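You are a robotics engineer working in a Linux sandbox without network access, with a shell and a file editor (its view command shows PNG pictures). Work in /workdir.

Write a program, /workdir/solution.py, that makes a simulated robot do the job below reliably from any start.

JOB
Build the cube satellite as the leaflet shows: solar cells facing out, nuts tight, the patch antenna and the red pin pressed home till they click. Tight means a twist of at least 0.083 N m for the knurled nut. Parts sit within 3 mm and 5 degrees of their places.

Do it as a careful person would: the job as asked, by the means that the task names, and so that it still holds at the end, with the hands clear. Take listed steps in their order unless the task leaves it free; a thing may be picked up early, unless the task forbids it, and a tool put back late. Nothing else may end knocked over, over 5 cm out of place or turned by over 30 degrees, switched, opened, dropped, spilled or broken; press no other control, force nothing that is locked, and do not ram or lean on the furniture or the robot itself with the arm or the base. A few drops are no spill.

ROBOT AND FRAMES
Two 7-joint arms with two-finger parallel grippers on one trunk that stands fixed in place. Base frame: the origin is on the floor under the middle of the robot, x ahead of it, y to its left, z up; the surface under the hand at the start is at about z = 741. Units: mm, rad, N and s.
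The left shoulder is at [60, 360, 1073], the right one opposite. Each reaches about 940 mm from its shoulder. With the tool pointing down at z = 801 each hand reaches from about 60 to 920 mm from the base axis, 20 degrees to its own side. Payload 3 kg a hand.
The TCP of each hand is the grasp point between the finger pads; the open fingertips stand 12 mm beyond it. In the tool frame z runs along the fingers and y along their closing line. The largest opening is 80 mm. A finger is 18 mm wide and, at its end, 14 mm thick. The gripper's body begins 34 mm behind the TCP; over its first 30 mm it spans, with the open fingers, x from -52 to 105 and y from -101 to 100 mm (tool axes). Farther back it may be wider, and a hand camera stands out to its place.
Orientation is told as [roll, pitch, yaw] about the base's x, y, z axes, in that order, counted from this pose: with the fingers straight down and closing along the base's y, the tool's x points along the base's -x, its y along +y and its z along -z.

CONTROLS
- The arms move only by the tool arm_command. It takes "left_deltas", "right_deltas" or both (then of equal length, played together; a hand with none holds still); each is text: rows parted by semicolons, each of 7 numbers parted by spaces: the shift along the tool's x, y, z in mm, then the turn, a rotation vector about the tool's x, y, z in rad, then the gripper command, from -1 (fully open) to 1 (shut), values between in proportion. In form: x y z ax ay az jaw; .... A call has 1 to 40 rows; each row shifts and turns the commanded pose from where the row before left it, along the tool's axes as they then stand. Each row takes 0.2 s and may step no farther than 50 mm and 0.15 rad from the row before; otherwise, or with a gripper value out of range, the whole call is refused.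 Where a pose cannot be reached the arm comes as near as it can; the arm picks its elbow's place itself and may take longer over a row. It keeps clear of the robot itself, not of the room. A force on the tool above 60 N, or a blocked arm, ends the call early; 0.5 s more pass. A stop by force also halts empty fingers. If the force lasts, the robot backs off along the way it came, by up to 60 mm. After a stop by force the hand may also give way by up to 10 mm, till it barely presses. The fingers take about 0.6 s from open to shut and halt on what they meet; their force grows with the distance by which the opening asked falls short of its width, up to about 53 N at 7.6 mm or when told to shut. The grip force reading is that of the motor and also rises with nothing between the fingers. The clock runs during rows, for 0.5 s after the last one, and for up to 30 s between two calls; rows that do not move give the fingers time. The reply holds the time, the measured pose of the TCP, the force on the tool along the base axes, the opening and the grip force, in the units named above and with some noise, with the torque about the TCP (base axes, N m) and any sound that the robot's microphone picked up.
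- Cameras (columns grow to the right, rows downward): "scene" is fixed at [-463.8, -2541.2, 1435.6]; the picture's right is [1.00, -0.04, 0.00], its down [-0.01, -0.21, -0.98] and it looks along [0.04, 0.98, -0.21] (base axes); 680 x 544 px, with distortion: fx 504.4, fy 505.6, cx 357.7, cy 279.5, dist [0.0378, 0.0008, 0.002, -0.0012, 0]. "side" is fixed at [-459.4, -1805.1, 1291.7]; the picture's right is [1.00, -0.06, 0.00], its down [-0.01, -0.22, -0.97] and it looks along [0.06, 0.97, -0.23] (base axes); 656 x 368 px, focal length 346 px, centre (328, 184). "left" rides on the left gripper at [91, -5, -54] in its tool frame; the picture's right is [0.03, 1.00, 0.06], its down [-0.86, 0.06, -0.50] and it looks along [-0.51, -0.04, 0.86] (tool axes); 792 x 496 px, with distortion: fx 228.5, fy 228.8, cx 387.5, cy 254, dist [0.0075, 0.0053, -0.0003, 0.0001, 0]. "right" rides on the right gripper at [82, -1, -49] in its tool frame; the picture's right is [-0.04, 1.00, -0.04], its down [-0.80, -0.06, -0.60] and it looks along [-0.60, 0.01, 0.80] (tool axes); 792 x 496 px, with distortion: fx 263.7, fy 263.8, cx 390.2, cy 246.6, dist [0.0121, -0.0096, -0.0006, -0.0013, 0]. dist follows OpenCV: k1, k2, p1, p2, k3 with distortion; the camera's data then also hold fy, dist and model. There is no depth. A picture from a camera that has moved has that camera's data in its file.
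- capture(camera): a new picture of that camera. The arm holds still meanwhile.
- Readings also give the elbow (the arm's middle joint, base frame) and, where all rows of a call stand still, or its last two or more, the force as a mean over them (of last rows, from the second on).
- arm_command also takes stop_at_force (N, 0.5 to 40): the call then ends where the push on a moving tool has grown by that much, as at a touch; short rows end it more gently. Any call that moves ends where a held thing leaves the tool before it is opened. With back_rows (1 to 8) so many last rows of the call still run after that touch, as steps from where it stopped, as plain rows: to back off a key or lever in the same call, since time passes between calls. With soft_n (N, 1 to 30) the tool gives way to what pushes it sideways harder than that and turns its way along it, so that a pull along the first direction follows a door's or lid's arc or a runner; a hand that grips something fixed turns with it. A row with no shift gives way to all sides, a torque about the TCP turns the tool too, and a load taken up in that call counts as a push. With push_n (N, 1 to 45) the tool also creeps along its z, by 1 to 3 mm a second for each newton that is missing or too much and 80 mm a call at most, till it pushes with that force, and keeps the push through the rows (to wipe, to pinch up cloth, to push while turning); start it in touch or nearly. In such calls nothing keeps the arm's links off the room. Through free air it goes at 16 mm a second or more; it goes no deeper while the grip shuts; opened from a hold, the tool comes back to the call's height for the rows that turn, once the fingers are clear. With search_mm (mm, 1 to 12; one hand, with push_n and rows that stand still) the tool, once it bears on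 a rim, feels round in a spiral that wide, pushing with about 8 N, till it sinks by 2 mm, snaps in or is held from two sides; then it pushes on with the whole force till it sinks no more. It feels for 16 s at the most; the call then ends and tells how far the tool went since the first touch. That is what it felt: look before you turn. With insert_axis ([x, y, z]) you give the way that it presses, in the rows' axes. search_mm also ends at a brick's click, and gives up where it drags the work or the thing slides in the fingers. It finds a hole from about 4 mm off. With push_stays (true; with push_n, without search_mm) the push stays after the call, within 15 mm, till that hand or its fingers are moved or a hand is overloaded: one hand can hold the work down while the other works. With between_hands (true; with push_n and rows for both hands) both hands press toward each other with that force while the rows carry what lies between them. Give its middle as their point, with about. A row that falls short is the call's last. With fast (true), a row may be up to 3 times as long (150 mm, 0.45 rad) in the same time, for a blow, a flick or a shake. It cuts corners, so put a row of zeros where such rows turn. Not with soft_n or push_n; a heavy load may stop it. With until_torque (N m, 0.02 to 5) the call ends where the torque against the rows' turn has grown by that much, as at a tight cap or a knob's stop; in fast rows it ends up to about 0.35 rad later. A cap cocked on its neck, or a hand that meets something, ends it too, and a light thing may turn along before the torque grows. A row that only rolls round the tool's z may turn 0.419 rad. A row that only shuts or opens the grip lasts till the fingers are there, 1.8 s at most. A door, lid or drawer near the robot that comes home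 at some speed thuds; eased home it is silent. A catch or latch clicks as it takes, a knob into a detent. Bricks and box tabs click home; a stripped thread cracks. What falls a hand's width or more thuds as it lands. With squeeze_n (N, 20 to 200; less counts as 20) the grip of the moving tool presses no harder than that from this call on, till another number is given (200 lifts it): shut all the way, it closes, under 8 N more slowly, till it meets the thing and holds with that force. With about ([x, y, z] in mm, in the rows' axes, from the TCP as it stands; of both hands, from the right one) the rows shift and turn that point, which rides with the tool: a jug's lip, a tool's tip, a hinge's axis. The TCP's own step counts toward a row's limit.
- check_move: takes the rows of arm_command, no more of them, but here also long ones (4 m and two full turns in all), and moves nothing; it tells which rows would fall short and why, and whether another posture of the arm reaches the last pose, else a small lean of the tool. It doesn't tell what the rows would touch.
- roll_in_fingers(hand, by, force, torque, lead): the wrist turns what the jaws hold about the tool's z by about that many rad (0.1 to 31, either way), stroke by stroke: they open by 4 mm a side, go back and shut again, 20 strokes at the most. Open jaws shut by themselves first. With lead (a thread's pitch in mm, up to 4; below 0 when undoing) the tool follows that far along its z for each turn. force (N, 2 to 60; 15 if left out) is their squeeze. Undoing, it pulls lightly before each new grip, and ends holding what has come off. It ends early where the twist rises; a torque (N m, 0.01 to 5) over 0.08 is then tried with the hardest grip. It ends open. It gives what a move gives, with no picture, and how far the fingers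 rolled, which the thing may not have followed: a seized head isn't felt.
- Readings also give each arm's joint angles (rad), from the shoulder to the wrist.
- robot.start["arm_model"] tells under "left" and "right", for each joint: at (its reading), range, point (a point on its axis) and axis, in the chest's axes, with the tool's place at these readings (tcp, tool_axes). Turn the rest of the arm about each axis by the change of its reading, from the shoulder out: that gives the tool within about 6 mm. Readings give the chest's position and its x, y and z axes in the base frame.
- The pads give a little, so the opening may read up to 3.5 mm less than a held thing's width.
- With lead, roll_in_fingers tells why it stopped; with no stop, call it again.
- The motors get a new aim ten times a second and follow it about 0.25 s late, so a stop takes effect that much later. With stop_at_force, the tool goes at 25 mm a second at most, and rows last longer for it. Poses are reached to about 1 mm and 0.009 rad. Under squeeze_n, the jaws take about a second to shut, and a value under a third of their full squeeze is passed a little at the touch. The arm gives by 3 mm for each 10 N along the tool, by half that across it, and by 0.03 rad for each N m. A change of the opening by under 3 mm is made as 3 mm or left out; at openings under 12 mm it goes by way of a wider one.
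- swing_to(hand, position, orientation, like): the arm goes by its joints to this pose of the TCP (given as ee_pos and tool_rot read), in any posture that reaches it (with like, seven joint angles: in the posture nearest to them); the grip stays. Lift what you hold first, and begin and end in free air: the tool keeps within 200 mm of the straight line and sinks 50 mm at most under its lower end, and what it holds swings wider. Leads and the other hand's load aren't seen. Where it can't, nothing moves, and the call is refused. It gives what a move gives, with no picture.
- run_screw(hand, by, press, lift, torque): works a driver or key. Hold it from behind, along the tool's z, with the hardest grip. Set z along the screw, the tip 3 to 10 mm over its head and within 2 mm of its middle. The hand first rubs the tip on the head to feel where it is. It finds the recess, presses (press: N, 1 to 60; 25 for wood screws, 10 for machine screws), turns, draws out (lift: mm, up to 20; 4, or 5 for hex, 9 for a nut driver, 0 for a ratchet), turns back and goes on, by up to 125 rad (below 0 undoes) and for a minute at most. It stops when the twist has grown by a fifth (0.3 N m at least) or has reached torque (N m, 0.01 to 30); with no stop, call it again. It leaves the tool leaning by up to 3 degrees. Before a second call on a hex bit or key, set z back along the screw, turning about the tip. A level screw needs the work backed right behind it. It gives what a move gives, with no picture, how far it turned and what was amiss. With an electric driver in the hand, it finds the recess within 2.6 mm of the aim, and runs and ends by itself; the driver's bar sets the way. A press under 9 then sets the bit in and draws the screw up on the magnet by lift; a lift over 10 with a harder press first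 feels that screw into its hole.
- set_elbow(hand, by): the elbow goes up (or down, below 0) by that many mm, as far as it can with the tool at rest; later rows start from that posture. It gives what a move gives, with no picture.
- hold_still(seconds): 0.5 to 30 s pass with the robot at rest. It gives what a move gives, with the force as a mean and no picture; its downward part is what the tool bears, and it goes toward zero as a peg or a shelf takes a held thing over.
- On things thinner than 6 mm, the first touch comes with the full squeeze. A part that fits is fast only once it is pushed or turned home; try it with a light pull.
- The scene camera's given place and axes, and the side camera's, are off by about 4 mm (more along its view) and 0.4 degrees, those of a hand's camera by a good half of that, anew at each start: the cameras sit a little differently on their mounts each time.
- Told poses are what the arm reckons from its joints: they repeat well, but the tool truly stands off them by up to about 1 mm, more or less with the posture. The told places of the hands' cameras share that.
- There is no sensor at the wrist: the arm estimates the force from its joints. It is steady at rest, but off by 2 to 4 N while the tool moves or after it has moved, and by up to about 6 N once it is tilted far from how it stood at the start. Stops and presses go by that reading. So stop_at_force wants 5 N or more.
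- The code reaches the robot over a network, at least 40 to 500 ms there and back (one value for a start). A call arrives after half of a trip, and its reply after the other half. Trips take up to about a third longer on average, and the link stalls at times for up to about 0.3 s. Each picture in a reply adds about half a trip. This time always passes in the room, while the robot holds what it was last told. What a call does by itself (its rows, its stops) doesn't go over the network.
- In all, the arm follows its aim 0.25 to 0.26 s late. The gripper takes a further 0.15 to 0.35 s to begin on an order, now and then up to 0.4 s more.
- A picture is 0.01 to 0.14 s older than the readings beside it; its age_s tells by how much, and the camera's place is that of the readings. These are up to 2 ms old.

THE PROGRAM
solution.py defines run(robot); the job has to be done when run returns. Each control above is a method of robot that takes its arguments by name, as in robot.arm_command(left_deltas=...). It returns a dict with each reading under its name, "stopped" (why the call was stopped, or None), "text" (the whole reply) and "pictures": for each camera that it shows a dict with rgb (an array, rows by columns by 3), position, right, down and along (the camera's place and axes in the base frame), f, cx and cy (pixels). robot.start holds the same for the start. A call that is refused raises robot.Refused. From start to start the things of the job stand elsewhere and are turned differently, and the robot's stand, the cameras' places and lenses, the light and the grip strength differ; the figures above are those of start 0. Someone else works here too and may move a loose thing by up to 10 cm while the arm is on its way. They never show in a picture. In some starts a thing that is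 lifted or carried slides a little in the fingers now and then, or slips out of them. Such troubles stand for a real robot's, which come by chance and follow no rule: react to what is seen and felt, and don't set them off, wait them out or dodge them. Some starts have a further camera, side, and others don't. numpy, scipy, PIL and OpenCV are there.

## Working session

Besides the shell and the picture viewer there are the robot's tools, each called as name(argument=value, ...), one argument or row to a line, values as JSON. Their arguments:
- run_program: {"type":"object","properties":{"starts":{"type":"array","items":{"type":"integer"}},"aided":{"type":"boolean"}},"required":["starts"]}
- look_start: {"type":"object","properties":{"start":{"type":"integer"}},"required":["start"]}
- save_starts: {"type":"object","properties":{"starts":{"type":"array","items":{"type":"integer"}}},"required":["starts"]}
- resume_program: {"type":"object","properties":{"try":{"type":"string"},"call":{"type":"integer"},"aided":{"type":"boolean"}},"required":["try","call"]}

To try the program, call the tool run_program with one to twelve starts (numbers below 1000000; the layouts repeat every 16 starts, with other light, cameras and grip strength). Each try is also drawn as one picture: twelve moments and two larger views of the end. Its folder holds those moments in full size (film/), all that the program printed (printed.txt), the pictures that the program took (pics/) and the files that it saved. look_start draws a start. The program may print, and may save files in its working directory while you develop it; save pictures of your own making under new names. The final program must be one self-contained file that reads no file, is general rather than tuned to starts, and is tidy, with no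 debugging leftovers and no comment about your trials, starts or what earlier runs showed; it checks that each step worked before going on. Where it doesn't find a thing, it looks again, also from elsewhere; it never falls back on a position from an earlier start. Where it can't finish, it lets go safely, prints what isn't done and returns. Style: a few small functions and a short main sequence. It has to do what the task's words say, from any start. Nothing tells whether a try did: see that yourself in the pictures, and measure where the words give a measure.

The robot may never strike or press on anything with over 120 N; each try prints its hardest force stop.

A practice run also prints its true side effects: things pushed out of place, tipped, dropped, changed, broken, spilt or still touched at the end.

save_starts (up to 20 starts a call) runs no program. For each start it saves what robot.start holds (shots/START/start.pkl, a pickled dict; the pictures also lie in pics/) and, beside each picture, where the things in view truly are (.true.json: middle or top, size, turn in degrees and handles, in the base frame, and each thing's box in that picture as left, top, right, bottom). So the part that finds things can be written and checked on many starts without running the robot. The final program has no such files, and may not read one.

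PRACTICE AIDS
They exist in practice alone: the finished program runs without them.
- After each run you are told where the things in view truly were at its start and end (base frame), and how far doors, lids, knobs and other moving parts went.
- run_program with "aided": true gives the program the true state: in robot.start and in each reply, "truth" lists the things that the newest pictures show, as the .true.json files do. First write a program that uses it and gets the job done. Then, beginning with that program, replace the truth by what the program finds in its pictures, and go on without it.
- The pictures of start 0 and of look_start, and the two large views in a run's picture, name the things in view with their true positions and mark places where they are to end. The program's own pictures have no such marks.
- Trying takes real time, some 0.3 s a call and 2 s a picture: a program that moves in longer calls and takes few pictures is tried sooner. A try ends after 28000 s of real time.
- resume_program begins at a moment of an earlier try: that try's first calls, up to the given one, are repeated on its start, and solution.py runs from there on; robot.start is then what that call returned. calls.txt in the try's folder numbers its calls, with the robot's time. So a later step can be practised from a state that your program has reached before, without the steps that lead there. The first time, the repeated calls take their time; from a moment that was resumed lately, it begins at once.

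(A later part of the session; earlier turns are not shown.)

```bash
cd /workdir && cat src/i_job.py
```

```text
# ---------------------------------------------------------------- the job

STROKE, NIP = 1.4, 0.25


class Builder:
    def __init__(self, robot):
        self.robot, self.bench, self.grip, self.seat, self.done = robot, Bench(), None, None, 0
        self.arms = [Arm(robot, side) for side in ("left", "right")]

    def park(self, arm):
        home = shift(420, 480 * arm.sign, 1080) @ DOWN
        if arm.aim[2, 3] < 950:
            arm.move(arm.within_reach(shift(z=1000 - arm.aim[2, 3]) @ arm.aim))
        if norm((arm.aim - home)[:3, 3]) > 5:
            arm.move(home)
        if norm((arm.T - home)[:3, 3]) > 20 or arm.twisted:
            arm.swing(home)

    def travel(self, arm, goal):
        """Up, over everything on the table and down to the goal, with the other arm out of the way."""
        self.park(self.arms[arm is self.arms[0]])
        if arm.twisted and not arm.load:
            self.park(arm)
        points = np.vstack([hand_skin(80)] + ([arm.load.at(arm.load.shape.corners)] if arm.load else []))
        hang = max(-(points @ T[2, :3]).min() for T in (arm.aim, goal))
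        height = self.bench.table + 160 + hang
        tops = [arm.within_reach(shift(z=height - T[2, 3]) @ T) for T in (arm.aim, goal) if T[2, 3] < height]
        arm.move(*tops, goal)
        if norm((arm.T - goal)[:3, 3]) > 8:
            arm.settle(goal)

    def overview(self, arm, aside=0.0):
        views = []
        for y, distance in (350, 340), (70, 360):
            self.travel(arm, arm.within_reach(arm.facing(np.array([725, y * arm.sign + aside, 741]), distance, lean=0.33)))
            views.append(arm.look())
        return views

    def circle(self, arm):
        """Views of the frame from several sides."""
        views, middle = [], self.bench.frame.at(60 * Z)
        ahead = np.arctan2(*(middle - arm.shoulder)[1::-1])
        for yaw, lean, distance in (0, 0.45, 240), (-1.2, 0, 230), (0, 0, 230), (1.2, 0, 230), (0, -0.35, 290):
            T = arm.facing(middle, distance, ahead + yaw, lean)
            self.travel(arm, arm.within_reach(shift(z=max(self.bench.table + 180 - T[2, 3], 0)) @ T))
            views.append(arm.look())
        return views

    def find_frame(self):
        """Looks over the table till the frame is found; returns the views."""
        views = [[arm.view_of(self.robot.start)] for arm in self.arms]
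        for aside in 0, 70, -70:
            for arm, own in zip(self.arms, views):
                own += self.overview(arm, aside)
            if any(self.bench.find_frame(own) for own in views):
                return sum(views, [])
        raise Failure("the frame is not to be seen")

    def calibrate(self):
        """Corrects the cameras' places, the table's height and the kit's scale on views of the frame."""
        bench, rounds = self.bench, []
        for arm in self.arms[::-1]:
            around = self.circle(arm)
            rounds.append((around, fit(bench.frame, around, (5, 5, 8, 1e-4, 1e-4, 0.05, 0.02), FAR + 3 * NEAR,
                                       lens_spread=(2.5, 0.005))))
        bench.table, scale = np.mean([(frame.T[2, 3], frame.scale) for _, frame in rounds], 0)
        for around, frame in rounds:
            frame.T[2, 3], frame.scale = bench.table, scale
            bench.frame = fit(frame, around, (2, 2, 1e-3, 1e-4, 1e-4, 0.02, 1e-5), 2 * NEAR, lens_spread=(2.5, 0.005))

    def check_kit(self):
        for kind in LOOSE_KINDS:
            if self.bench.missing(kind):
                raise Trouble(f"a {kind.name} is not to be seen")

    def survey(self):
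        views = self.find_frame()
        self.calibrate()
        self.bench.find_loose(views)
        with suppress(Failure):
            self.persist(self.check_kit)
        self.bench.map_trays()
        self.bench.rack_home = self.bench.rack.T

    def look_around(self, aside):
        """Finds everything anew that is not in a hand."""
        bench = self.bench
        views = [view for arm in self.arms for view in self.overview(arm, aside)]
        bench.find_frame_again(views)
        bench.find_loose(views, [self.grip.part for arm in self.arms if arm.load])

    def persist(self, action, *arguments):
        """Tries the action a few times, with a look around from somewhere else after each trouble."""
        for aside in 0, 40, -60, 140, -160, 10:
            try:
                if aside:
                    self.look_around(aside)
                return action(*arguments)
            except Trouble as trouble:
                print("Trouble:", trouble)
        raise Failure("the troubles do not end")

    def follow(self, thing, view, least=SEEN):
        """Updates the thing's pose from a new view."""
        others, spread = self.bench.things(thing), STANDING if thing.kind is FRAME else FLAT
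        best = best_of(fit(thing, [view], spread, rounds, others) for rounds in (NEAR, FAR))
        if thing.kind in (FRAME, RACK) and best.support < 0.55:
            turned = [replace(thing, T=thing.T @ spin(turn)) for turn in np.radians(range(-20, 21, 5))]
            best = best_of([best, *(fit(one, [view], FLAT, WIDE, others) for one in turned)])
        if best.support < least:
            raise Trouble(f"the {thing.kind.name} is not where it was expected")
        thing.T = best.T

    def take(self, grip):
        arm, part = grip.arm, grip.part
        arm.opening = min(grip.width + 30, 80)
        self.travel(arm, shift(z=45) @ part.T @ grip.tool)
        if part.kind is not PANEL:
            self.follow(part, arm.look())
        arm.opening = grip.opening
        arm.settle(shift(z=25) @ part.T @ grip.tool)
        if arm.touch(-25 * Z, 10) > 1.5:
            raise Trouble(f"the fingers met something at the {part.kind.name}")
        held = inv(arm.T) @ part.T
        held[1, 3] -= (held @ grip.tool)[1, 3]
        least = max(min(width for *_, width in part.kind.grips) * part.scale - 4, 0.2)
        if not least < arm.grip(0, squeeze_n=200) < grip.width + 2:
            self.let_go(grip)
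            raise Trouble(f"the {part.kind.name} is not in the fingers")
        self.grip, arm.load, arm.clicked = grip, replace(part, T=held), False

    def let_go(self, grip):
        arm = grip.arm
        arm.load = None
        arm.grip(grip.opening)
        arm.move(shift(z=50) @ arm.aim)
        arm.grip(80)

    def put_back(self):
        """Lays the load down where it was taken."""
        grip = self.grip
        self.travel(grip.arm, shift(z=30) @ grip.part.T @ grip.tool)
        grip.arm.touch(-30 * Z, 10)
        self.let_go(grip)

    def relocate(self, grip):
        """Slides the rack, or carries anything else low over the table, to the grip's goal."""
        if not grip:
            raise Trouble("the rack cannot be slid as planned")
        arm, part = grip.arm, grip.part
        self.take(grip)
        lift = 0 if part.kind is RACK else 12 + part.shape.radius / 3 - max(clearance(self.bench, grip), -140)
        with suppress(Trouble):
            arm.move(*(shift(z=lift) @ T @ inv(arm.load.T) for T in between(part.T, grip.goal, 13)), stride=20)
        if arm.load and lift:
            arm.touch((grip.goal - arm.aim @ arm.load.T)[2, 3] * Z, 25 if part.kind is FRAME else 10)
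        part.T = grip.goal
        self.let_go(grip)
        self.follow(part, arm.look())

    def arrange(self):
        """Brings the frame and the panels within reach."""
        for grip in rearranging(self.bench, self.arms, *best_arrangement(self.bench, self.arms)):
            self.relocate(grip)

    def put_rack_back(self):
        try:
            self.persist(lambda: [self.relocate(grip) for grip in tidying(self.bench, self.arms)])
        except Failure:
            print("Not done: putting the rack back")

    def next_panel(self):
        """Looks at the foremost panel in the rack from its front, and notes how it stands and faces in its slot."""
        bench, rack, draft = self.bench, self.bench.rack, self.bench.draft()
        draft.single_out_panel()
        if not grip_for(replace(draft, slack=1), self.arms, WALLS[0]):
            self.arrange()
        middle = rack.at(SLOTS[bench.built_in(PANEL)][:3, 3] + 80 * Z)
        arm = min(self.arms, key=lambda one: norm(one.shoulder - middle))
        self.travel(arm, arm.within_reach(arm.facing(middle, 150, yaw_of(rack.T) + ACROSS)))
        view = arm.look()
        self.follow(rack, view)
        bench.single_out_panel()
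        panel = bench.loose.pop()
        face = view.sample(view.pixels(panel.at(lattice((-20, 0, 20), [0], (60, 70, 80))))[None])[0]
        facing = QUARTERS[2 * int(green(*face.T).mean() > 0.5)]
        bench.loose.append(best_of(
            fit(replace(panel, T=panel.T @ shift(x) @ spin(lean, X) @ facing), [view],
                (2, 0.5, 0.3, 0.02, 1e-4, 0.01, 1e-5), NEAR, bench.things(), panel.T[:3, :3])
            for x, lean in product((-3, -1.5, 0, 1.5, 3), (-0.025, 0, 0.025))))
        if bench.loose[-1].support < SEEN:
            raise Trouble("the solar panel is not in its slot")

    def watch(self, arm):
        """A view of the arm's load from the side, by the other hand's camera, whose place is set right on the frame."""
        other, frame, hand = self.arms[arm is self.arms[0]], self.bench.frame, Thing(hand_shape(arm.width), arm.T)
        ahead = np.arctan2(*(frame.T[:3, 3] - other.shoulder)[1::-1])

        def merit(T):
            eye = hand.local((T @ other.mount)[:3, 3])
            hidden = hand.shape.hides(arm.load.at(arm.load.shape.edges[:, :3]), eye).mean()
            gap = norm(other.skin(T, 80)[::9] - arm.skin(arm.T, 0)[::9, None]).min()
            return (1.2 - hidden) * abs(unit(eye)[1]) * min(gap / 60 - 0.7, 1) - other.strain(T)

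        other.move(max((other.facing(frame.at(140 * Z), 345, ahead - other.sign * turn, -0.7)
                        for turn in (-0.1, 0.3, 0.7, 1.1, 1.5)), key=merit))
        view = other.look()
        self.park(other)
        view.lens = view.lens.copy()
        view.others.append(hand)
        fit(frame, [view], np.full(7, 1e-6), lens_spread=(2, 0.004))
        return view

    def inspect(self, arm, doubtful):
        """Sees where the frame is and how the load sits in the fingers, in which it may have slid."""
        view, load = arm.look(), arm.load
        tool, axes = view.tool, view.tool[:3, :3]

        def best_slid(views):
            return best_of(fit(replace(load, T=shift(z=-sunk) @ tool @ spin(tilt, Y) @ load.T), views,
                               (1, 0.7, 3, 0.02, 0.04, 0.02, 1e-5), FAR[1:], axes=axes)
                           for sunk, tilt in product((0, 3, 6, 9), (-0.07, 0, 0.07)))

        def firm(views):
            return fit(replace(load, T=tool @ load.T), views, (1, 1, 0.3, 0.005, 0.005, 0.02, 1e-5), FAR[1:], axes=axes)

        seen = firm([view])
        view.others.append(seen)
        self.follow(self.bench.frame, view, 0.3)
        view.others.pop()
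        if doubtful or seen.support < 0.55 or best_slid([view]).support > seen.support + 0.08:
            views = [view, self.watch(arm)]
            seen, slid = firm(views), best_slid(views)
            seen = slid if slid.support > seen.support + 0.04 else seen
        load.T = inv(tool) @ seen.T

    def lead_in(self, step):
        """Brings the load onto its rods or into its slot, as far as the hand has room; returns the way that is left."""
        grip, arm, bench, entry = self.grip, self.grip.arm, self.bench, self.bench.scale * step.entry

        def tool_at(lift):
            return shift(z=lift) @ bench.place_of(self.seat) @ inv(arm.load.T)

        self.travel(arm, tool_at(entry + 20))
        across = unit(arm.T[:3, 1] * [1, 1, 0])
        along = 1.4 * np.cross(across, Z)
        for attempt, aside in enumerate([0 * Z, 0 * Z, along, -along, across, -across]):
            self.inspect(arm, attempt == 1 or (attempt == 0 and step.kind is PANEL))
            arm.settle(shift(*aside) @ tool_at(entry + 8))
            lowest = max(3 - bench.room_under(arm.skin(tool_at(0), grip.opening), bench.things(grip.part)), -1)
            left = lowest + arm.touch((lowest - entry - 8) * Z, 12)
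            if left < entry - step.bite or arm.clicked:
                return left
            arm.move(tool_at(entry + 20))
        if step.kind is not PANEL:
            self.put_back()
        raise Trouble(f"the {step.kind.name} does not go in")

    def upright(self, arm, point, yaws):
        """The tool with its fingertips at a point of the frame, in the yaw that leaves the last joint most play."""
        poses = [shift(z=12) @ self.bench.place_of(pose(point, yaw * Z)) @ DOWN for yaw in yaws]
        return min(poses, key=lambda T: abs(arm.wrist(T)[1]))

    @contextmanager
    def at_nut(self, arm, rod):
        """Has the fingers on the nut, where a stroke begins. Strokes may move the frame, so it is looked at first."""
        yaws = np.arctan2(rod[1], rod[0]) + np.array([0, np.pi])
        above_nut = self.upright(arm, rod + 50 * Z, yaws) @ spin(-STROKE / 2)
        arm.opening = 21
        self.travel(arm, above_nut)
        self.follow(self.bench.frame, arm.look())
        start = self.upright(arm, rod + 10.7 * Z, yaws) @ spin(-STROKE / 2)
        arm.settle(shift(z=16) @ start)
        try:
            if arm.touch(-16 * Z, 10) > 1.5 or arm.grip(0, squeeze_n=20) < 10:
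                raise Trouble("the nut is not on its rod")
            yield start
        finally:
            arm.grip(21)
            arm.move(shift(z=39) @ arm.aim)

    def screw_on(self, arm, rod):
        """Turns the nut down in strokes short enough to keep the fingers off the deck's disc, and nips it up."""
        for batch in range(14):
            with self.at_nut(arm, rod) as start:
                if batch > 3 and arm.feels_tight(start) and arm.feels_tight(start):
                    arm.send([0, shift(z=6), REST, *5 * [spin(NIP / 5)], REST, shift(z=-6), REST], squeeze_n=200)
                    return arm.track(start @ spin(NIP))
                arm.send(4 * [0, *4 * [spin(STROKE / 4)], 21, *4 * [spin(-STROKE / 4)]], squeeze_n=20)
        raise Failure("the nut does not get tight")

    def press(self, arm, part, forces=()):
        """Presses on the part with shut fingers, with these forces till it clicks; returns how high it stood.

        The arm gives way outwards under a push, so the push is aimed a little inwards.
        """
        corners = apply(self.seat, part.shape.corners)
        T = self.upright(arm, [*corners.mean(0)[:2], corners[:, 2].max()], ACROSS * np.arange(0.5, 4))
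        T = shift(z=max(6 - self.bench.room_under(arm.skin(T, 0), [self.bench.frame]), 0)) @ T
        arm.opening = 0
        self.travel(arm, shift(z=60) @ T)
        arm.settle(shift(z=60) @ T)
        left = arm.touch(-65 * Z, 8) - 5
        for force in forces:
            if not arm.clicked:
                arm.touch(30 * (0.16 * unit(arm.shoulder - T[:3, 3]) - Z), force)
                arm.settle(shift(z=arm.T[2, 3] - T[2, 3] + 3) @ T)
        arm.move(shift(z=60) @ T)
        arm.grip(80)
        return left

    def looks_seated(self, arm, part):
        view, place = arm.look(), self.bench.place_of(self.seat)
        seen = fit(replace(part, T=place), [view], (1, 1, 3, 0.01, 0.01, 0.02, 1e-5), others=[self.bench.frame])
        return seen.support > SEEN and (seen.T - place)[2, 3] < 4

    def fetch(self, step):
        """Takes a part for the step, and notes the seat that it is to have."""
        bench = self.bench
        if step.kind is PANEL:
            self.next_panel()
        if not grip_for(bench, self.arms, step):
            self.relocate(regrip(bench, self.arms, step))
        grip = grip_for(bench, self.arms, step)
        if not grip:
            raise Trouble(f"there is no way to take the {step.kind.name}")
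        self.seat = bench.seat_at(grip.goal)
        self.take(grip)

    def put_in(self, step):
        if not any(arm.load for arm in self.arms):
            self.fetch(step)
        left = self.lead_in(step)
        self.let_go(self.grip)
        return left

    def mount(self, step):
        left = self.persist(self.put_in, step)
        arm, part = self.grip.arm, self.grip.part
        if step.kind in (PIN, PATCH):
            if not arm.clicked:
                self.press(arm, part, (15, 28, 40, 40))
            if not arm.clicked:
                raise Failure(f"the {step.kind.name} does not click")
        elif left > 3 and step.kind is not NUT and not (step in STACK and self.looks_seated(arm, part)):
            if self.press(arm, part) > 3:
                raise Failure(f"the {step.kind.name} is stuck on its way down")
        self.bench.build_in(part, self.seat)
        if step.kind is NUT:
            self.persist(self.screw_on, arm, self.seat[:3, 3])
        self.done += 1

    def finish(self):
        """Lays down what is still held, takes the hands clear and tells what is not done."""
        for arm in sorted(self.arms, key=lambda one: not one.load):
            with suppress(Trouble, self.robot.Refused):
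                if arm.load:
                    self.put_back()
            with suppress(Trouble, self.robot.Refused):
                self.park(arm)
        for step in STEPS[self.done:]:
            print("Not done:", step.kind.name)


def run(robot):
    builder = Builder(robot)
    try:
        builder.survey()
        builder.persist(builder.arrange)
        for step in STACK + WALLS:
            builder.mount(step)
        builder.put_rack_back()
        for step in TOP:
            builder.mount(step)
    except (Trouble, Failure, robot.Refused) as reason:
        print("Stopped:", reason)
    builder.finish()
```

```bash
cd /workdir && cp -r src src_ctx8 && cat src/a_geom.py src/b_shape.py src/c_view.py
```

```text
"""Builds the cube satellite with two arms, guided by the hand cameras."""
import re
from contextlib import contextmanager, suppress
from dataclasses import dataclass, field, replace
from functools import cached_property, lru_cache
from itertools import product

import cv2
import numpy as np
from scipy import ndimage
from scipy.spatial.transform import Rotation

X, Y, Z = np.eye(3)


class Trouble(Exception):
    """A step that did not work out, but may be tried again."""


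class Failure(Exception):
    """The job cannot go on."""


# ---------------------------------------------------------------- poses (4 x 4, mm)

def pose(position=(0, 0, 0), turn=(0, 0, 0)):
    T = np.eye(4)
    T[:3, :3], T[:3, 3] = cv2.Rodrigues(np.array(turn, float))[0], position
    return T


def shift(x=0.0, y=0.0, z=0.0):
    return pose((x, y, z))


def spin(angle, axis=Z):
    return pose(turn=angle * np.asarray(axis, float))


def inv(T):
    return np.linalg.inv(T)


def apply(T, points):
    return np.asarray(points, float) @ T[:3, :3].T + T[:3, 3]


def turn_of(T):
    return Rotation.from_matrix(T[:3, :3]).as_rotvec()


def yaw_of(T):
    return np.arctan2(T[1, 0], T[0, 0])


def norm(v):
    return np.linalg.norm(v, axis=-1)


def unit(v):
    return v / np.maximum(norm(v), 1e-9)[..., None]


def wrap(angle, period=2 * np.pi):
    return (angle + period / 2) % period - period / 2


def between(start, goal, number):
    way, turn = (goal - start)[:3, 3], turn_of(goal @ inv(start))
    return np.array([pose(start[:3, 3] + t * way, t * turn) @ shift(*-start[:3, 3]) @ start
                     for t in np.linspace(0, 1, number)])


DOWN = spin(np.pi, Y)


# ---------------------------------------------------------------- shapes as edges and solid boxes

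class Shape:
    """Edge samples (point, tangent, side seen from, outline radius) and boxes that hide things."""

    def __init__(self, pitch=2.5):
        self.pitch, self.edges, self.boxes = pitch, np.zeros((0, 10)), np.zeros((0, 2, 3))

    def add(self, points, tangent, side, radius=0.0):
        columns = [np.broadcast_to(c, points.shape) for c in (points, tangent, side)]
        self.edges = np.vstack([self.edges, np.hstack(columns + [np.full((len(points), 1), radius)])])
        return self

    def line(self, a, b, side=0.0, radius=0.0):
        a, b = np.array(a, float), np.array(b, float)
        n = max(1, round(norm(b - a) / self.pitch))
        return self.add(a + np.outer((np.arange(n) + 0.5) / n, b - a), unit(b - a), side, radius)

    def ring(self, x, y, z, r, side=0):
        """A level circle: all of it, or only its near (side 1) or far (side -1) half as seen."""
        angle = np.linspace(0, 2 * np.pi, max(12, 2 * round(np.pi * r / self.pitch)), endpoint=False)
        out = np.outer(np.cos(angle), X) + np.outer(np.sin(angle), Y)
        return self.add([x, y, z] + r * out, np.cross(Z, out), side * out)

    def rect(self, xs, ys, z, side=0):
        for sign, x, y in zip((-1, 1), sorted(xs), sorted(ys)):
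            self.line((x, ys[0], z), (x, ys[1], z), side * sign * X)
            self.line((xs[0], y, z), (xs[1], y, z), side * sign * Y)
        return self

    def solid(self, xs, ys, zs):
        self.boxes = np.concatenate([self.boxes, [np.sort([xs, ys, zs]).T]])
        return self

    def box(self, xs, ys, zs, plain=False):
        """A plain box has no visible edge between its top and its sides."""
        for x in xs:
            for y in ys:
                self.line((x, y, zs[0]), (x, y, zs[1]))
        return self.rect(xs, ys, zs[1], -plain).rect(xs, ys, zs[0], 1).solid(xs, ys, zs)

    def barrel(self, x, y, r, zs):
        for side in (-r, r):
            self.line((x, y, zs[0]), (x, y, zs[1]), radius=side)
        return self.solid((x - 0.7 * r, x + 0.7 * r), (y - 0.7 * r, y + 0.7 * r), zs)

    def drum(self, x, y, r, zs, plain=False):
        return self.ring(x, y, zs[1], r, -plain).ring(x, y, zs[0], r, 1).barrel(x, y, r, zs)

    def join(self, other, T=np.eye(4), edges=True):
        """Takes in another shape; its boxes stay along the axes."""
        if edges:
            e = other.edges
            turned = (e[:, 3:9].reshape(-1, 2, 3) @ T[:3, :3].T).reshape(-1, 6)
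            self.edges = np.vstack([self.edges, np.hstack([apply(T, e[:, :3]), turned, e[:, 9:]])])
        middles, halves = apply(T, other.boxes.mean(1)), np.ptp(other.boxes, axis=1) @ T[:3, :3].T ** 2 / 2
        self.boxes = np.concatenate([self.boxes, np.stack([middles - halves, middles + halves], 1)])
        return self

    @property
    def corners(self):
        return self.boxes[:, np.indices((2, 2, 2)).reshape(3, -1).T, [0, 1, 2]].reshape(-1, 3)

    @cached_property
    def radius(self):
        return norm(self.corners[:, :2]).max()

    def hides(self, points, eye):
        """Which points lie behind a box, as seen from the eye (all in the shape's own axes)."""
        with np.errstate(divide="ignore", invalid="ignore"):
            t = (self.boxes[None] + [[0.15], [-0.15]] - points[:, None, None]) / (eye - points)[:, None, None]
        enter, leave = t.min(2).max(2), t.max(2).min(2)
        return ((enter < leave) & (leave > 0) & (enter < 1)).any(1)


def hand_shape(opening):
    """The hand in tool axes, a little oversize."""
    hand = Shape().solid((-34, 31), (-104, 104), (-125, -35))
    for side in (-1, 1):
        inner = side * (opening / 2 - 1.5)
        hand.solid((-11, 11), (inner, inner + side * 19), (-12, 13))
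        hand.solid((-13, 13), (inner + side * 2, inner + side * 31), (-40, -8))
    return hand


def lattice(xs, ys, zs):
    return np.stack(np.meshgrid(xs, ys, zs), -1).reshape(-1, 3).astype(float)


@lru_cache
def hand_skin(opening):
    """Points on the fingers, the hand, its camera and the wrist, in tool axes."""
    finger = lattice(np.linspace(-9, 9, 6), np.linspace(0, 1, 7), np.linspace(-32, 12, 12))
    finger[:, 1] = opening / 2 + finger[:, 1] * (14 + 0.45 * np.maximum(-4 - finger[:, 2], 0))
    across, middle = np.linspace(-101, 101, 52), range(-32, 33, 4)
    return np.vstack([finger, finger * [1, -1, 1], lattice(middle, across, [-34]), lattice(range(36, 113, 4), middle, [-34]),
                      lattice([-32, 32], across, range(-106, -34, 8)), lattice(range(-53, -32, 4), middle, [-45]),
                      lattice([-53], middle, range(-101, -45, 8)), lattice([-60, 60], range(-48, 49, 8), range(-250, -100, 12))])


# ---------------------------------------------------------------- pictures and edge fitting

@dataclass(eq=False)
class Thing:
    shape: Shape
    T: np.ndarray
    scale: float = 1.0
    kind: object = None
    support: float = 0.0

    def at(self, points):
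        return apply(self.T, self.scale * np.asarray(points, float))

    def local(self, points):
        return apply(inv(self.T), points) / self.scale


def grain_of(image):
    """Edge strength (up to 1) times the cosine and sine of twice the direction across the edge."""
    gx, gy = (cv2.Sobel(image, -1, *d) / 8 / (0.5 + image.mean(2, keepdims=True) / 200) for d in ((1, 0), (0, 1)))
    grain = np.dstack([(gx * gx - gy * gy).sum(2), 2 * (gx * gy).sum(2)])
    size = np.maximum(norm(grain), 1e-6)[..., None]
    return cv2.GaussianBlur(grain / size * size ** 0.5 / (size ** 0.5 + 12), (0, 0), 0.7)


class View:
    """One picture of a hand camera. `lens` holds the correction of the camera's told place."""

    def __init__(self, picture, lens, others=()):
        self.rgb, self.lens, self.others = picture["rgb"], lens, list(others)
        self.image = cv2.GaussianBlur(self.rgb.astype(np.float32), (0, 0), 0.7)
        self.told = shift(*picture["position"])
        axes = np.array([picture["right"], picture["down"], picture["along"]]).T
        self.told[:3, :3] = Rotation.from_matrix(axes).as_matrix()
        self.focal = np.array([picture["f"], picture.get("fy", picture["f"])])
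        self.centre = np.array([picture["cx"], picture["cy"]])
        self.dist = np.array(picture.get("dist", np.zeros(5)), float)

    @property
    def T(self):
        return self.told @ self.lens

    def pixels(self, points, T=None):
        c = apply(inv(self.T if T is None else T), points)
        x, y = (np.clip(c[..., i] / np.maximum(c[..., 2], 1e-3), -2.6, 2.6) for i in (0, 1))
        k1, k2, p1, p2, k3 = self.dist
        r2 = x * x + y * y
        gain = 1 + r2 * (k1 + r2 * (k2 + r2 * k3))
        uv = np.stack([x * gain + 2 * p1 * x * y + p2 * (r2 + 2 * x * x),
                       y * gain + p1 * (r2 + 2 * y * y) + 2 * p2 * x * y], -1) * self.focal + self.centre
        folded = (1 + r2 * (3 * k1 + r2 * (5 * k2 + 7 * r2 * k3)) < 0.3) | (r2 > 6.7)
        return np.where(folded[..., None], -1e3, uv)

    def rays(self, uv):
        flat = cv2.undistortPoints(np.reshape((uv - self.centre) / self.focal, (-1, 1, 2)), np.eye(3), self.dist)
        return unit(np.c_[flat[:, 0], np.ones(len(flat))] @ self.T[:3, :3].T)

    def sees(self, points, others=()):
        uv = self.pixels(points)
        seen = ((uv > 4) & (uv < np.array(self.rgb.shape[1::-1]) - 5)).all(-1)
        for thing in [*self.others, *others]:
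            seen[seen] = ~thing.shape.hides(thing.local(points[seen]), thing.local(self.T[:3, 3]))
        return seen

    def sample(self, uv, image=None):
        uv = uv.astype(np.float32)
        return cv2.remap(self.image if image is None else image, uv[..., 0], uv[..., 1], cv2.INTER_LINEAR,
                         borderMode=cv2.BORDER_REPLICATE)

    def outline(self, thing, others=()):
        """The thing's visible edge points (own axes), with their pixels and normals in the picture."""
        e = thing.shape.edges
        sight = thing.local(self.T[:3, 3]) - e[:, :3]
        points = e[:, :3] + e[:, 9:] * unit(np.cross(e[:, 3:6], sight))
        keep = (e[:, 6:9] * sight).sum(1) >= 0
        keep[keep] = self.sees(thing.at(points[keep]), [thing, *others])
        points = points[keep]
        uv = self.pixels(thing.at(points))
        along = self.pixels(thing.at(points + e[keep, 3:6])) - uv
        keep = norm(along) > 0.15
        return points[keep], uv[keep], unit(along[keep])[:, ::-1] * [1, -1]

    @cached_property
    def grain(self):
        return grain_of(self.image)

    @cached_property
    def clear(self):
        """1 where the hand and its load are not in the way."""
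        uv = np.dstack(np.meshgrid(*(np.arange(1.5, size, 4) for size in self.rgb.shape[1::-1])))
        seen = self.sees(self.T[:3, 3] + 300 * self.rays(uv)).reshape(uv.shape[:2])
        return cv2.resize(ndimage.binary_erosion(seen).astype(np.float32), self.rgb.shape[1::-1])

    def match(self, uv, normal):
        """How well edges with these normals lie at these pixels: a mean over the last axis but one."""
        twice = np.stack([normal[..., 0] ** 2 - normal[..., 1] ** 2, 2 * normal[..., 0] * normal[..., 1]], -1)
        return (self.sample(uv, self.grain) * twice).sum(-1).mean(-1)

    def edges_moved(self, uv, normal, reach):
        """Offset (px) and weight along each normal, for the best shift of the whole outline."""
        moves = np.mgrid[-reach:reach + 1, -reach:reach + 1].reshape(2, -1).T
        some = slice(None, None, 1 + len(uv) // 300)
        score = self.match(uv[some] + moves[:, None], normal[some]) / (1 + (norm(moves) / reach / 3) ** 2)
        return normal @ moves[score.argmax()], np.full(len(uv), 4 * max(score.max(), 0) ** 2)

    def edges_near(self, uv, normal, reach):
        """Offset (px) and weight of the clearest colour step along each normal."""
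        steps = np.arange(-reach - 1.0, reach + 1.01, 0.5)
        line = uv[:, None] + steps[:, None] * normal[:, None]
        aside = normal[:, None, ::-1] * [1, -1]
        colour = sum(self.sample(line + k * aside) for k in (-1, 0, 1)) / 3
        slope = norm(colour[:, 2:] - colour[:, :-2]) / (0.5 + colour.mean((1, 2))[:, None] / 200)
        before, here, after = slope[:, :-2], slope[:, 1:-1], slope[:, 2:]
        peak = (here >= before) & (here > after)
        offset = steps[2:-2] + 0.25 * (after - before) / np.maximum(2 * here - before - after, 1e-6)
        worth = peak * here ** 2 / (here ** 2 + 10 ** 2)
        best = np.arange(len(uv)), (worth * np.sqrt(here) / (1 + (1.5 * offset / reach) ** 2)).argmax(1)
        return np.where(peak[best], offset[best], 0), worth[best]


FLAT, STANDING = (5, 5, 0.3, 1e-4, 1e-4, 0.3, 1e-5), (3, 3, 0.5, 1e-4, 1e-4, 0.05, 1e-5)
NEAR = (3, 3, 2, 2, 1.5, 1.5)
FAR, WIDE = (12, 5, *NEAR), (24, 8, 4, *NEAR)


def fit(thing, views, spread=FLAT, reaches=FAR, others=(), axes=np.eye(3), lens_spread=(1e-6, 1e-6)):
    """A copy of the thing, moved till its edges lie on those in the pictures, with the share that does as support.

    spread: how far it may stray from its given pose (shift and turn in these axes, scale).
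    reaches: how far edges are looked for in each round (px). lens_spread: the same as spread, for the camera's place.
    """
    lens = views[0].lens
    given, given_lens = thing, lens.copy()
    sigma = np.r_[spread, np.repeat(lens_spread, 3)]
    state = np.zeros(13)
    for reach in reaches:
        H, g, agree = np.diag(sigma ** -2.0), -state / sigma ** 2, [np.zeros(5)]
        for view in views:
            points, uv, normal = view.outline(thing, others)
            if len(points) < 3:
                continue
            offset, worth = (view.edges_moved if reach > 4 else view.edges_near)(uv, normal, reach)
            J = edge_jacobian(view, thing, thing.at(points), normal)
            J[:, :6] = J[:, :6] @ np.kron(np.eye(2), axes)
            weight = worth / (1 + (reach <= 4) * (offset / (0.3 * reach)) ** 2) ** 2 / (0.4 + len(points) / 100)
            H += J.T @ (J * weight[:, None])
            g += J.T @ (weight * offset)
            agree.append(worth * (abs(offset) < 0.8))
        state += np.linalg.solve(H, g)
        T = pose(given.T[:3, 3] + axes @ state[:3], axes @ state[3:6]) @ shift(*-given.T[:3, 3]) @ given.T
        thing = replace(given, T=T, scale=given.scale * (1 + state[6]), support=np.concatenate(agree).mean())
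        lens[:] = given_lens @ pose(state[7:10], state[10:])
    return thing


def best_of(things):
    return max(things, key=lambda thing: thing.support)


def edge_jacobian(view, thing, points, normal):
    """How far edge points move along their normals per change of the thing's pose and scale, and of the lens."""
    uv = view.pixels(points)
    grad = np.stack([((view.pixels(points + 0.05 * axis) - uv) * normal).sum(1) / 0.05 for axis in (X, Y, Z)], 1)
    arm, R = points - thing.T[:3, 3], view.T[:3, :3]
    return np.c_[grad, np.cross(arm, grad), (arm * grad).sum(1),
                 -grad @ R, -np.cross(points - view.T[:3, 3], grad) @ R]
```

```bash
cd /workdir && cat src/d_parts.py src/e_arm.py
```

```text
# ---------------------------------------------------------------- the kit at its nominal size, each part as it lies

RODS = np.array([(-33, 30), (33, 34), (-33, -30), (33, -26)], float)
ROD_TIP, RAIL_TOP = 128.0, 120.7
SLOTS = [shift(0, y, 4.6) for y in (-31, 4, 39, 73)]
QUARTERS = [spin(k * np.pi / 2) for k in range(4)]


def on_side(height, middle=0.0):
    """Tips an upright part over, so that its axis lies along x at that height."""
    return shift(z=height) @ spin(np.pi / 2, Y) @ shift(z=-middle)


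def frame_shape():
    frame = Shape(3).box((-64.4, 64.4), (-64.4, 64.4), (0, 6.8)).rect((-50, 50), (-50, 50), 16.1)
    frame.solid((-50, 50), (-50, 50), (6.8, 16.1)).join(Shape(1.5).box((-23.7, 23.7), (37.3, 42.2), (16.1, 20.3), True))
    rail = Shape(1).solid((42, 50), (42, 50), (16.1, RAIL_TOP - 8))
    for span in (41.4, 44.6), (44.6, 49.8):
        rail.rect(span, span, RAIL_TOP).solid(span, span, (16.1, RAIL_TOP))
    for quarter, (x, y) in zip(QUARTERS, RODS):
        frame.join(rail, quarter).join(Shape(1.5).drum(x, y, 4.25, (16.1, 20.3), True))
        frame.barrel(x, y, 1.8, (20.3, ROD_TIP - 3)).solid((x - 1, x + 1), (y - 1, y + 1), (ROD_TIP - 3, ROD_TIP))
    return frame


def plate_shape(half, notch, zs, plain):
    side = Shape(2).solid((0, half), (-notch, notch), zs)
    for z, seen in zip(zs, (1, -plain)):
        side.line((half, -notch, z), (half, notch, z), seen * X)
        for sign in (-1, 1):
            side.line((notch, sign * notch, z), (half, sign * notch, z), seen * sign * Y)
    plate = Shape(1.2)
    for quarter in QUARTERS:
        plate.join(side, quarter)
    return plate


def board_shape(header):
    board = plate_shape(44, 40, (0, 1.8), True).join(Shape(2).box((-23.9, 23.9), (37.3, 42.5), (1.8, header), True))
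    for x, y in RODS:
        board.ring(x, y, 2, 4.65).ring(x, y, 2, 2.25)
    return board


def battery_shape():
    cells = Shape(2).barrel(-9.5, 12.3, 9.4, (-30, 30)).barrel(9.5, 12.3, 9.4, (-30, 30))
    holder = Shape(2).rect((-19.8, 19.8), (-30.9, 30.9), 1.8, 1).solid((-19.8, 19.8), (-30.9, 30.9), (1.8, 11))
    return board_shape(29.3).join(cells, spin(np.pi / 2, X)).join(holder)


def chip_shape(header, x, y, plain):
    return board_shape(header).join(Shape(2).box((-x, x), (-y, y), (1.8, 15.5), plain))


def deck_shape():
    deck = plate_shape(50, 40.9, (26.9, 30.4), False).join(Shape(2).drum(0, 0, 21.2, (30.4, 41.6)))
    deck.rect((-2.85, 2.85), (-2.85, 2.85), 48.9).solid((-2.85, 2.85), (-2.85, 2.85), (41.6, 48.9))
    deck.drum(0, -36, 5.9, (30.4, 35.9)).ring(0, -36, 35.9, 3.7)
    for x, y in RODS:
        deck.ring(x, y, 30.4, 2.2).solid((x - 4, x + 4), (y - 4, y + 4), (0, 27))
    return deck


def spacer_shape():
    spacer = Shape(1.5).solid((-3, 3), (-26, 26), (0, 23.6))
    for side in (-1, 1):
        spacer.ring(0, 30 * side, 27.6, 5).ring(0, 30 * side, 27, 2.35).line((3 * side, -24, 23.6), (3 * side, 24, 23.6))
        spacer.solid((-4, 4), (26 * side, 34 * side), (0, 27))
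    return spacer


def lying_spacer_shape():
    upright = Shape(1.5).solid((-3, 3), (-26, 26), (4, 23.6))
    for y, z in (-30, 4), (30, 23.6):
        upright.barrel(0, y, 4.9, (0, 27.6)).ring(0, y, 0, 4.9).ring(0, y, 27.6, 4.9).line((-3, -25, z), (-3, 25, z))
    return Shape().join(upright, on_side(5, 13.8))


def panel_shape():
    flat = Shape(2).solid((-43, 43), (0.9, 92.8), (-1, 1)).line((-27, 87.3, 1), (27, 87.3, 1), Z)
    for side, y in (-1, 1), (1, 92.7):
        flat.line((35.7 * side, 15, 1), (35.7 * side, 79, 1), Z).line((35.7 * side, 79, 1), (27.4 * side, 87.3, 1), Z)
        for radius in (-1, 1):
            flat.line((42.9 * side, 2, 0), (42.9 * side, 92, 0), radius=radius).line((-42, y, 0), (42, y, 0), radius=radius)
    return Shape().join(flat, spin(np.pi / 2, X))


def rack_shape(emptied):
    rack = Shape(3).box((-49.8, 49.8), (-90, 90), (0, 4.3), True).solid((-30, 30), (-50, 90), (4.3, 24.3))
    for slot in SLOTS[:emptied]:
        rack.join(Shape(6).line((-30, -0.5, 19.7), (30, -0.5, 19.7)).line((-30, 2.5, 19.7), (30, 2.5, 19.7)), slot)
    for slot in SLOTS[emptied:]:
        rack.join(Shape().solid((-46, 46), (-4, 4), (0, 94)), slot)
    return rack.join(Shape(1.5).ring(0, -74.6, 24.3, 8.9).ring(0, -74.6, 24.3, 2.7).solid((-6, 6), (-81, -68), (0, 24)))


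def nut_shape():
    shank = Shape(2).ring(0, 0, 0, 4.8, 1).barrel(0, 0, 4.8, (0, 7.3))
    return Shape(1).ring(0, 0, 16.8, 7.5).ring(0, 0, 16.8, 2.2).solid((-6, 6), (-6, 6), (7.3, 16.8)).join(shank)


def upturned_nut_shape():
    return Shape(1).drum(0, 0, 7.6, (0, 9.5)).ring(0, 0, 16.8, 4.8).ring(0, 0, 16.8, 2.4).barrel(0, 0, 4.8, (9.5, 16.8))


def lying_nut_shape():
    upright = Shape(1).barrel(0, 0, 4.8, (0, 7.3)).barrel(0, 0, 7.7, (7.3, 16.8)).ring(0, 0, 0, 4.8).ring(0, 0, 16.8, 7.5)
    return Shape().join(upright, on_side(7.7, 12))


def patch_shape():
    return Shape(1.5).box((-12.5, 12.5), (-12.5, 12.5), (0, 11.8))


def pin_shape():
    upright = Shape(1).barrel(0, 0, 2.2, (5, 20)).barrel(0, 0, 7, (-20.5, 2.5))
    return Shape().join(upright.ring(0, 0, -21.3, 6.5).ring(0, 0, 3.9, 6.5), on_side(7))


def above(value, limit):
    """A soft value > limit."""
    return np.clip(0.5 + (value / (limit + 1e-3) - 1) / 0.2, 0, 1)


def gold(r, g, b):
    return above(r, 1.35 * b) * above(g, 1.2 * b) * above(g, 0.55 * r)


def red(r, g, b):
    return above(r, 1.7 * g) * above(r, 1.4 * b)


def green(r, g, b):
    return above(g, 1.2 * r) * above(g, 0.98 * b)


def blue(r, g, b):
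    return above(b, 1.3 * r) * above(b, 1.1 * g)


def grey(r, g, b):
    return above(np.minimum(np.minimum(r, g), b) + 5, 0.75 * np.maximum(np.maximum(r, g), b))


def white(r, g, b):
    return grey(r, g, b) * above(g, 85)


def spots(xs, ys):
    return np.array([(x, y) for x in xs for y in ys], float)


@dataclass(eq=False)
class Kind:
    """level: height of the outline to look for. turns: how often in a turn that outline repeats, and the part itself.

    spots: places at that level which have the colour. grips: (x, y, height of the fingertips, yaw, width).
    fall: for a part that has fallen over, its usual axes in those in which it lies.
    """
    name: str
    count: int
    shape: Shape
    level: float
    turns: tuple
    colour: callable
    spots: np.ndarray
    grips: list
    fall: np.ndarray = field(default_factory=pose)


ACROSS = np.pi / 2
ROUND = np.arange(12) * np.pi / 12
CORNERS = np.vstack([spots((-39, -26, 26, 39), (-18, 18)), spots((-18, 18), (-39, -26, 26, 39))])
FRAME = Kind("frame", 1, frame_shape(), 11, (4, 1), grey, 1.46 * CORNERS,
             [(x, y, tips, yaw, width) for tips in (98, 111)
              for x, y, yaw, width in ((-29, 0, 0, 64), (29, 4, 0, 64), (0, -24, 1.63, 70), (0, 28, 1.63, 70))])
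RACK = Kind("rack", 1, rack_shape(0), 3, (1, 1), white, spots((-44, -22, 22, 44), (-84, -72)),
            [*((0, -75, 11, yaw, 17.6) for yaw in ROUND), *((0, y, 11, ACROSS, 60) for y in (-41, -13, 22))])
BATTERY = Kind("battery board", 1, battery_shape(), 2, (4, 1), green, CORNERS,
               [(0, 0, 4.5, ACROSS, 39.6), (0, 40, 22.5, 0, 5.2)])
COMPUTER = Kind("computer board", 1, chip_shape(29.3, 17.9, 17.9, True), 2, (4, 1), blue, CORNERS,
                [(0, 0, 5, ACROSS, 35.8), (0, 40, 19.5, 0, 5.2)])
RADIO = Kind("radio board", 1, chip_shape(10.8, 18.8, 19.8, False), 2, (4, 1), red, CORNERS,
             [(0, 0, 5, ACROSS, 37.6)])
DECK = Kind("antenna deck", 1, deck_shape(), 30, (4, 1), gold, CORNERS, [(0, 0, 33, yaw, 42.4) for yaw in ROUND[3:10]])
SPACER = Kind("spacer bar", 4, spacer_shape(), 25, (2, 2), grey, spots([0], range(-20, 21, 5)),
              [(0, 0, 10, ACROSS, 6), (3, 0, 10, 0, 70), (-3, 0, 10, 0, 70)])
PANEL = Kind("solar panel", 4, panel_shape(), 94, (2, 1), green, spots(range(-40, 41, 8), [0]), [(0, 0, 81, 0, 2)])
NUT = Kind("knurled nut", 4, nut_shape(), 17, (36, 36), gold, spots((-3, 3), (-3, 3)), [(0, 0, 10.5, yaw, 16) for yaw in ROUND])
PATCH = Kind("patch antenna", 1, patch_shape(), 12, (4, 4), white, spots((-9, 0, 9), (-9, 0, 9)),
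             [(*aside * spin(yaw)[:2, 0], tips, yaw, 25) for yaw in (0, ACROSS) for aside, tips in ((0, 3), (-6, 3), (6, 3), (0, 9))])
PIN = Kind("red pin", 1, pin_shape(), 7, (1, 1), red, spots((-18, -12, -6, 0), (-3, 3)),
           [(-12, 0, 1.5, 0, 14), (-16, 0, 1.5, 0, 14), *((-9, 0, 1.5, yaw, 27) for yaw in (-0.9, -0.5, 0.5, 0.9)),
            *((0, y, 1.5, yaw, 44) for yaw in ROUND[5:8] for y in (-4, 0, 4))])
UPTURNED_NUT = Kind(NUT.name, 4, upturned_nut_shape(), 13, (36, 36), gold, spots((-4, 4), (-4, 4)),
                    [(0, 0, 1.5, 0, 16), (0, 0, 1.5, ACROSS, 16)], pose(16.8 * Z, np.pi * Y))
FALLEN = [UPTURNED_NUT,
          Kind(NUT.name, 4, lying_nut_shape(), 8, (1, 1), gold, spots((-8, -3, 2), (-2, 2)), [(6, 0, 1.5, 0, 16)], on_side(7.7, 12)),
          Kind(SPACER.name, 4, lying_spacer_shape(), 7, (2, 2), grey, spots((-5, 5), (-18, 0, 18)), [(10, 0, 1, 0, 70)],
               on_side(5, 13.8))]


# ---------------------------------------------------------------- the arms

REST = np.eye(4)
FOREARM = np.array([(x, y, -66 + 0.4 * max(y - 100, -x - 10, 0)) for x in range(-60, 200, 10) for y in range(-70, 141, 10)
                    if y < 180 - 0.5 * x])
SCATTER = np.diag(np.repeat([0.33, 0.003], 3) ** 2)


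class Arm:
    """One arm. T is the measured pose of its tool, aim the commanded one; load is what it holds, in the tool's axes."""

    def __init__(self, robot, side):
        self.robot, self.side = robot, side
        self.sign = 1 if side == "left" else -1
        self.shoulder = np.array(robot.start["chest position"]) + [60, 360 * self.sign, 0]
        self.lens, self.opening, self.load, self.clicked = np.eye(4), 80.0, None, False
        self.read(robot.start)
        self.aim, self.doubt, self.posture = self.T, SCATTER, self.joints
        self.mount = inv(self.T) @ View(robot.start["pictures"][side], self.lens).told

    def read(self, reply):
        rotation = Rotation.from_euler("xyz", reply[f"{self.side}_tool_rot"]).as_rotvec()
        self.T = pose(reply[f"{self.side}_ee_pos"], rotation) @ DOWN
        self.width, self.joints = reply[f"{self.side}_gripper_width"], reply[f"{self.side}_joint angles"]
        self.clicked |= bool(re.search("heard:.*(snap|click)", reply["text"]))
        self.reply = reply

    @property
    def twisted(self):
        return abs(self.joints[2]) > 0.8

    def wrist(self, T):
        """For poses of the tool: how far the wrist is from the shoulder, and the last joint's angle from its middle."""
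        x, y, z = np.moveaxis(inv(T)[..., :3, :] @ [*self.shoulder, 1] + 207 * Z, -1, 0)
        return np.hypot(np.hypot(x, y) - 88, z), wrap(-np.arctan2(y, x) - 0.785 * self.sign)

    def strain(self, T, slack=0.0):
        """Grows towards the limits of the arm's reach, and is infinite beyond them."""
        stretch, roll = self.wrist(T)
        strain = np.maximum(stretch - 680, 0) / 30 + np.maximum(abs(roll) - 2.3, 0) / 0.4
        return np.where((stretch > 712 - slack) | (abs(roll) > 2.74 - slack / 70), np.inf, strain)

    def skin(self, T, opening):
        """For a pose of the tool: points on the hand, and under the forearm, which bulges inwards at the wrist."""
        elbow = self.shoulder
        for _ in range(3):
            back = unit(apply(inv(T), elbow) * [1, 1, 0])
            wrist = apply(T, 88 * back - 207 * Z)
            half = (wrist - self.shoulder) / 2
            elbow = self.shoulder + half + max(360 ** 2 - half @ half, 40 ** 2) ** 0.5 * Z
        along, inward = unit(elbow - wrist), self.sign * T[:3, :3] @ np.cross(back, Z)
        forearm = wrist + FOREARM @ [along, inward, self.sign * np.cross(along, inward)]
        return np.vstack([apply(T, hand_skin(opening)), forearm])

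    def within_reach(self, T):
        """The pose, drawn towards the shoulder as far as need be."""
        while self.wrist(T)[0] > 710:
            T = shift(*5 * unit(self.shoulder - T[:3, 3])[:2]) @ T
        return T

    def steps(self, start, goal, stride):
        """Rows for a straight way, on which the last joint does not pass its stop."""
        across = np.cross(start[:3, 2], goal[:3, 2])
        swing = unit(across) * np.arctan2(norm(across), start[:3, 2] @ goal[:3, 2])
        roll = yaw_of(inv(pose(turn=swing) @ start) @ goal)
        expected = self.wrist(goal)[1] - self.wrist(start)[1]
        roll = expected + wrap(roll - expected)
        way = goal[:3, 3] - start[:3, 3]
        n = int(max(norm(way) / stride, np.hypot(norm(swing), roll) / 0.145)) + 1
        poses = [pose(start[:3, 3] + t * way, t * swing) @ shift(*-start[:3, 3]) @ start @ spin(t * roll)
                 for t in np.linspace(0, 1, n + 1)]
        return [inv(a) @ b for a, b in zip(poses, poses[1:])]

    def row(self, step):
        """A step is a change of the pose, or a new opening of the fingers."""
        if np.isscalar(step):
            self.opening, step = min(step, 80), REST
        return " ".join(f"{value:.6f}" for value in (*step[:3, 3], *turn_of(step), 1 - self.opening / 40))

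    def send(self, steps, **options):
        """Plays the steps; tells whether they ran to their end without the touch that the options ask for."""
        for first in range(0, len(steps), 40):
            rows = "; ".join(map(self.row, steps[first:first + 40]))
            self.read(self.robot.arm_command(**{f"{self.side}_deltas": rows}, **options))
            stopped = self.reply["stopped"] or ""
            lost = self.load and (self.width < 0.2 or "left the tool" in stopped)
            if lost or (stopped and "stop_at_force" not in options):
                self.aim, self.load = self.T, None if lost else self.load
                raise Trouble("a thing slipped from the fingers" if lost else "the arm met something")
            if stopped:
                return False
        return True

    def track(self, goal):
        """Rows add up on a pose that is not told: a Kalman filter finds it in the readings, which scatter about it."""
        back = inv(goal) @ self.aim
        A = np.kron(np.eye(2), back[:3, :3])
        A[:3, 3:] = np.cross(back[:3, 3], back[:3, :3].T).T
        miss = inv(goal) @ self.T
        miss = np.r_[miss[:3, 3], turn_of(miss)]
        doubt = A @ self.doubt @ A.T + SCATTER * (1e4 if (miss ** 2 > 9 * SCATTER.diagonal()).any() else 0.01)
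        gain = doubt @ inv(doubt + SCATTER)
        self.aim, self.doubt = goal @ pose(*np.split(gain @ miss, 2)), doubt - gain @ doubt

    def move(self, *goals, stride=45):
        """Goes through the poses, with a rest at each; tells whether it got there."""
        steps = []
        for start, goal in zip((self.aim, *goals), goals):
            steps += self.steps(start, goal, stride) + [REST]
        self.send(steps)
        self.track(goals[-1])
        return norm((self.aim - goals[-1])[:3, 3]) < 0.5

    def settle(self, goal):
        if not any(self.move(goal) for _ in range(4)):
            raise Trouble("the arm did not get to its goal")

    def swing(self, goal):
        """Goes to the pose by the joints, back to a posture like the first one."""
        angles = Rotation.from_matrix((goal @ DOWN)[:3, :3]).as_euler("xyz")
        self.read(self.robot.swing_to(hand=self.side, position=goal[:3, 3].tolist(), orientation=angles.tolist(),
                                      like=list(self.posture)))
        self.aim, self.doubt = self.T, SCATTER

    def touch(self, way, force):
        """Goes straight on till it meets something with that force; returns how much of the way is left."""
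        start, self.aim = self.aim, shift(*way) @ self.aim
        if self.send(self.steps(start, self.aim, 45) + [REST], stop_at_force=force):
            return 0.0
        gone = unit(way) @ (self.T - start)[:3, 3]
        self.aim = shift(*gone * unit(way)) @ start
        return norm(way) - gone

    def grip(self, opening, **options):
        self.send([opening, REST], **options)
        return self.width

    def feels_tight(self, start):
        """Gives the nut between the fingers one stroke, and goes back; tells whether the twist rose on the way."""
        self.read(self.robot.roll_in_fingers(hand=self.side, by=1.15, force=20, torque=0.13, lead=0.75))
        self.aim, self.doubt, tight = self.T, SCATTER, "torque asked" in self.reply["text"]
        self.opening = 21
        self.move(start)
        return tight

    def look(self):
        return self.view_of(self.robot.capture(camera=self.side))

    def view_of(self, reply):
        view = View(reply["pictures"][self.side], self.lens)
        view.tool = view.told @ inv(self.mount)
        view.others.append(Thing(hand_shape(self.width), view.tool))
        return view

    def facing(self, point, distance, yaw=0.0, lean=0.0):
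        """The pose in which the camera looks straight at the point, the fingers leaning back by lean."""
        T = spin(yaw) @ spin(lean, Y) @ DOWN
        return shift(*(point - apply(T @ self.mount, distance * Z))) @ T
```

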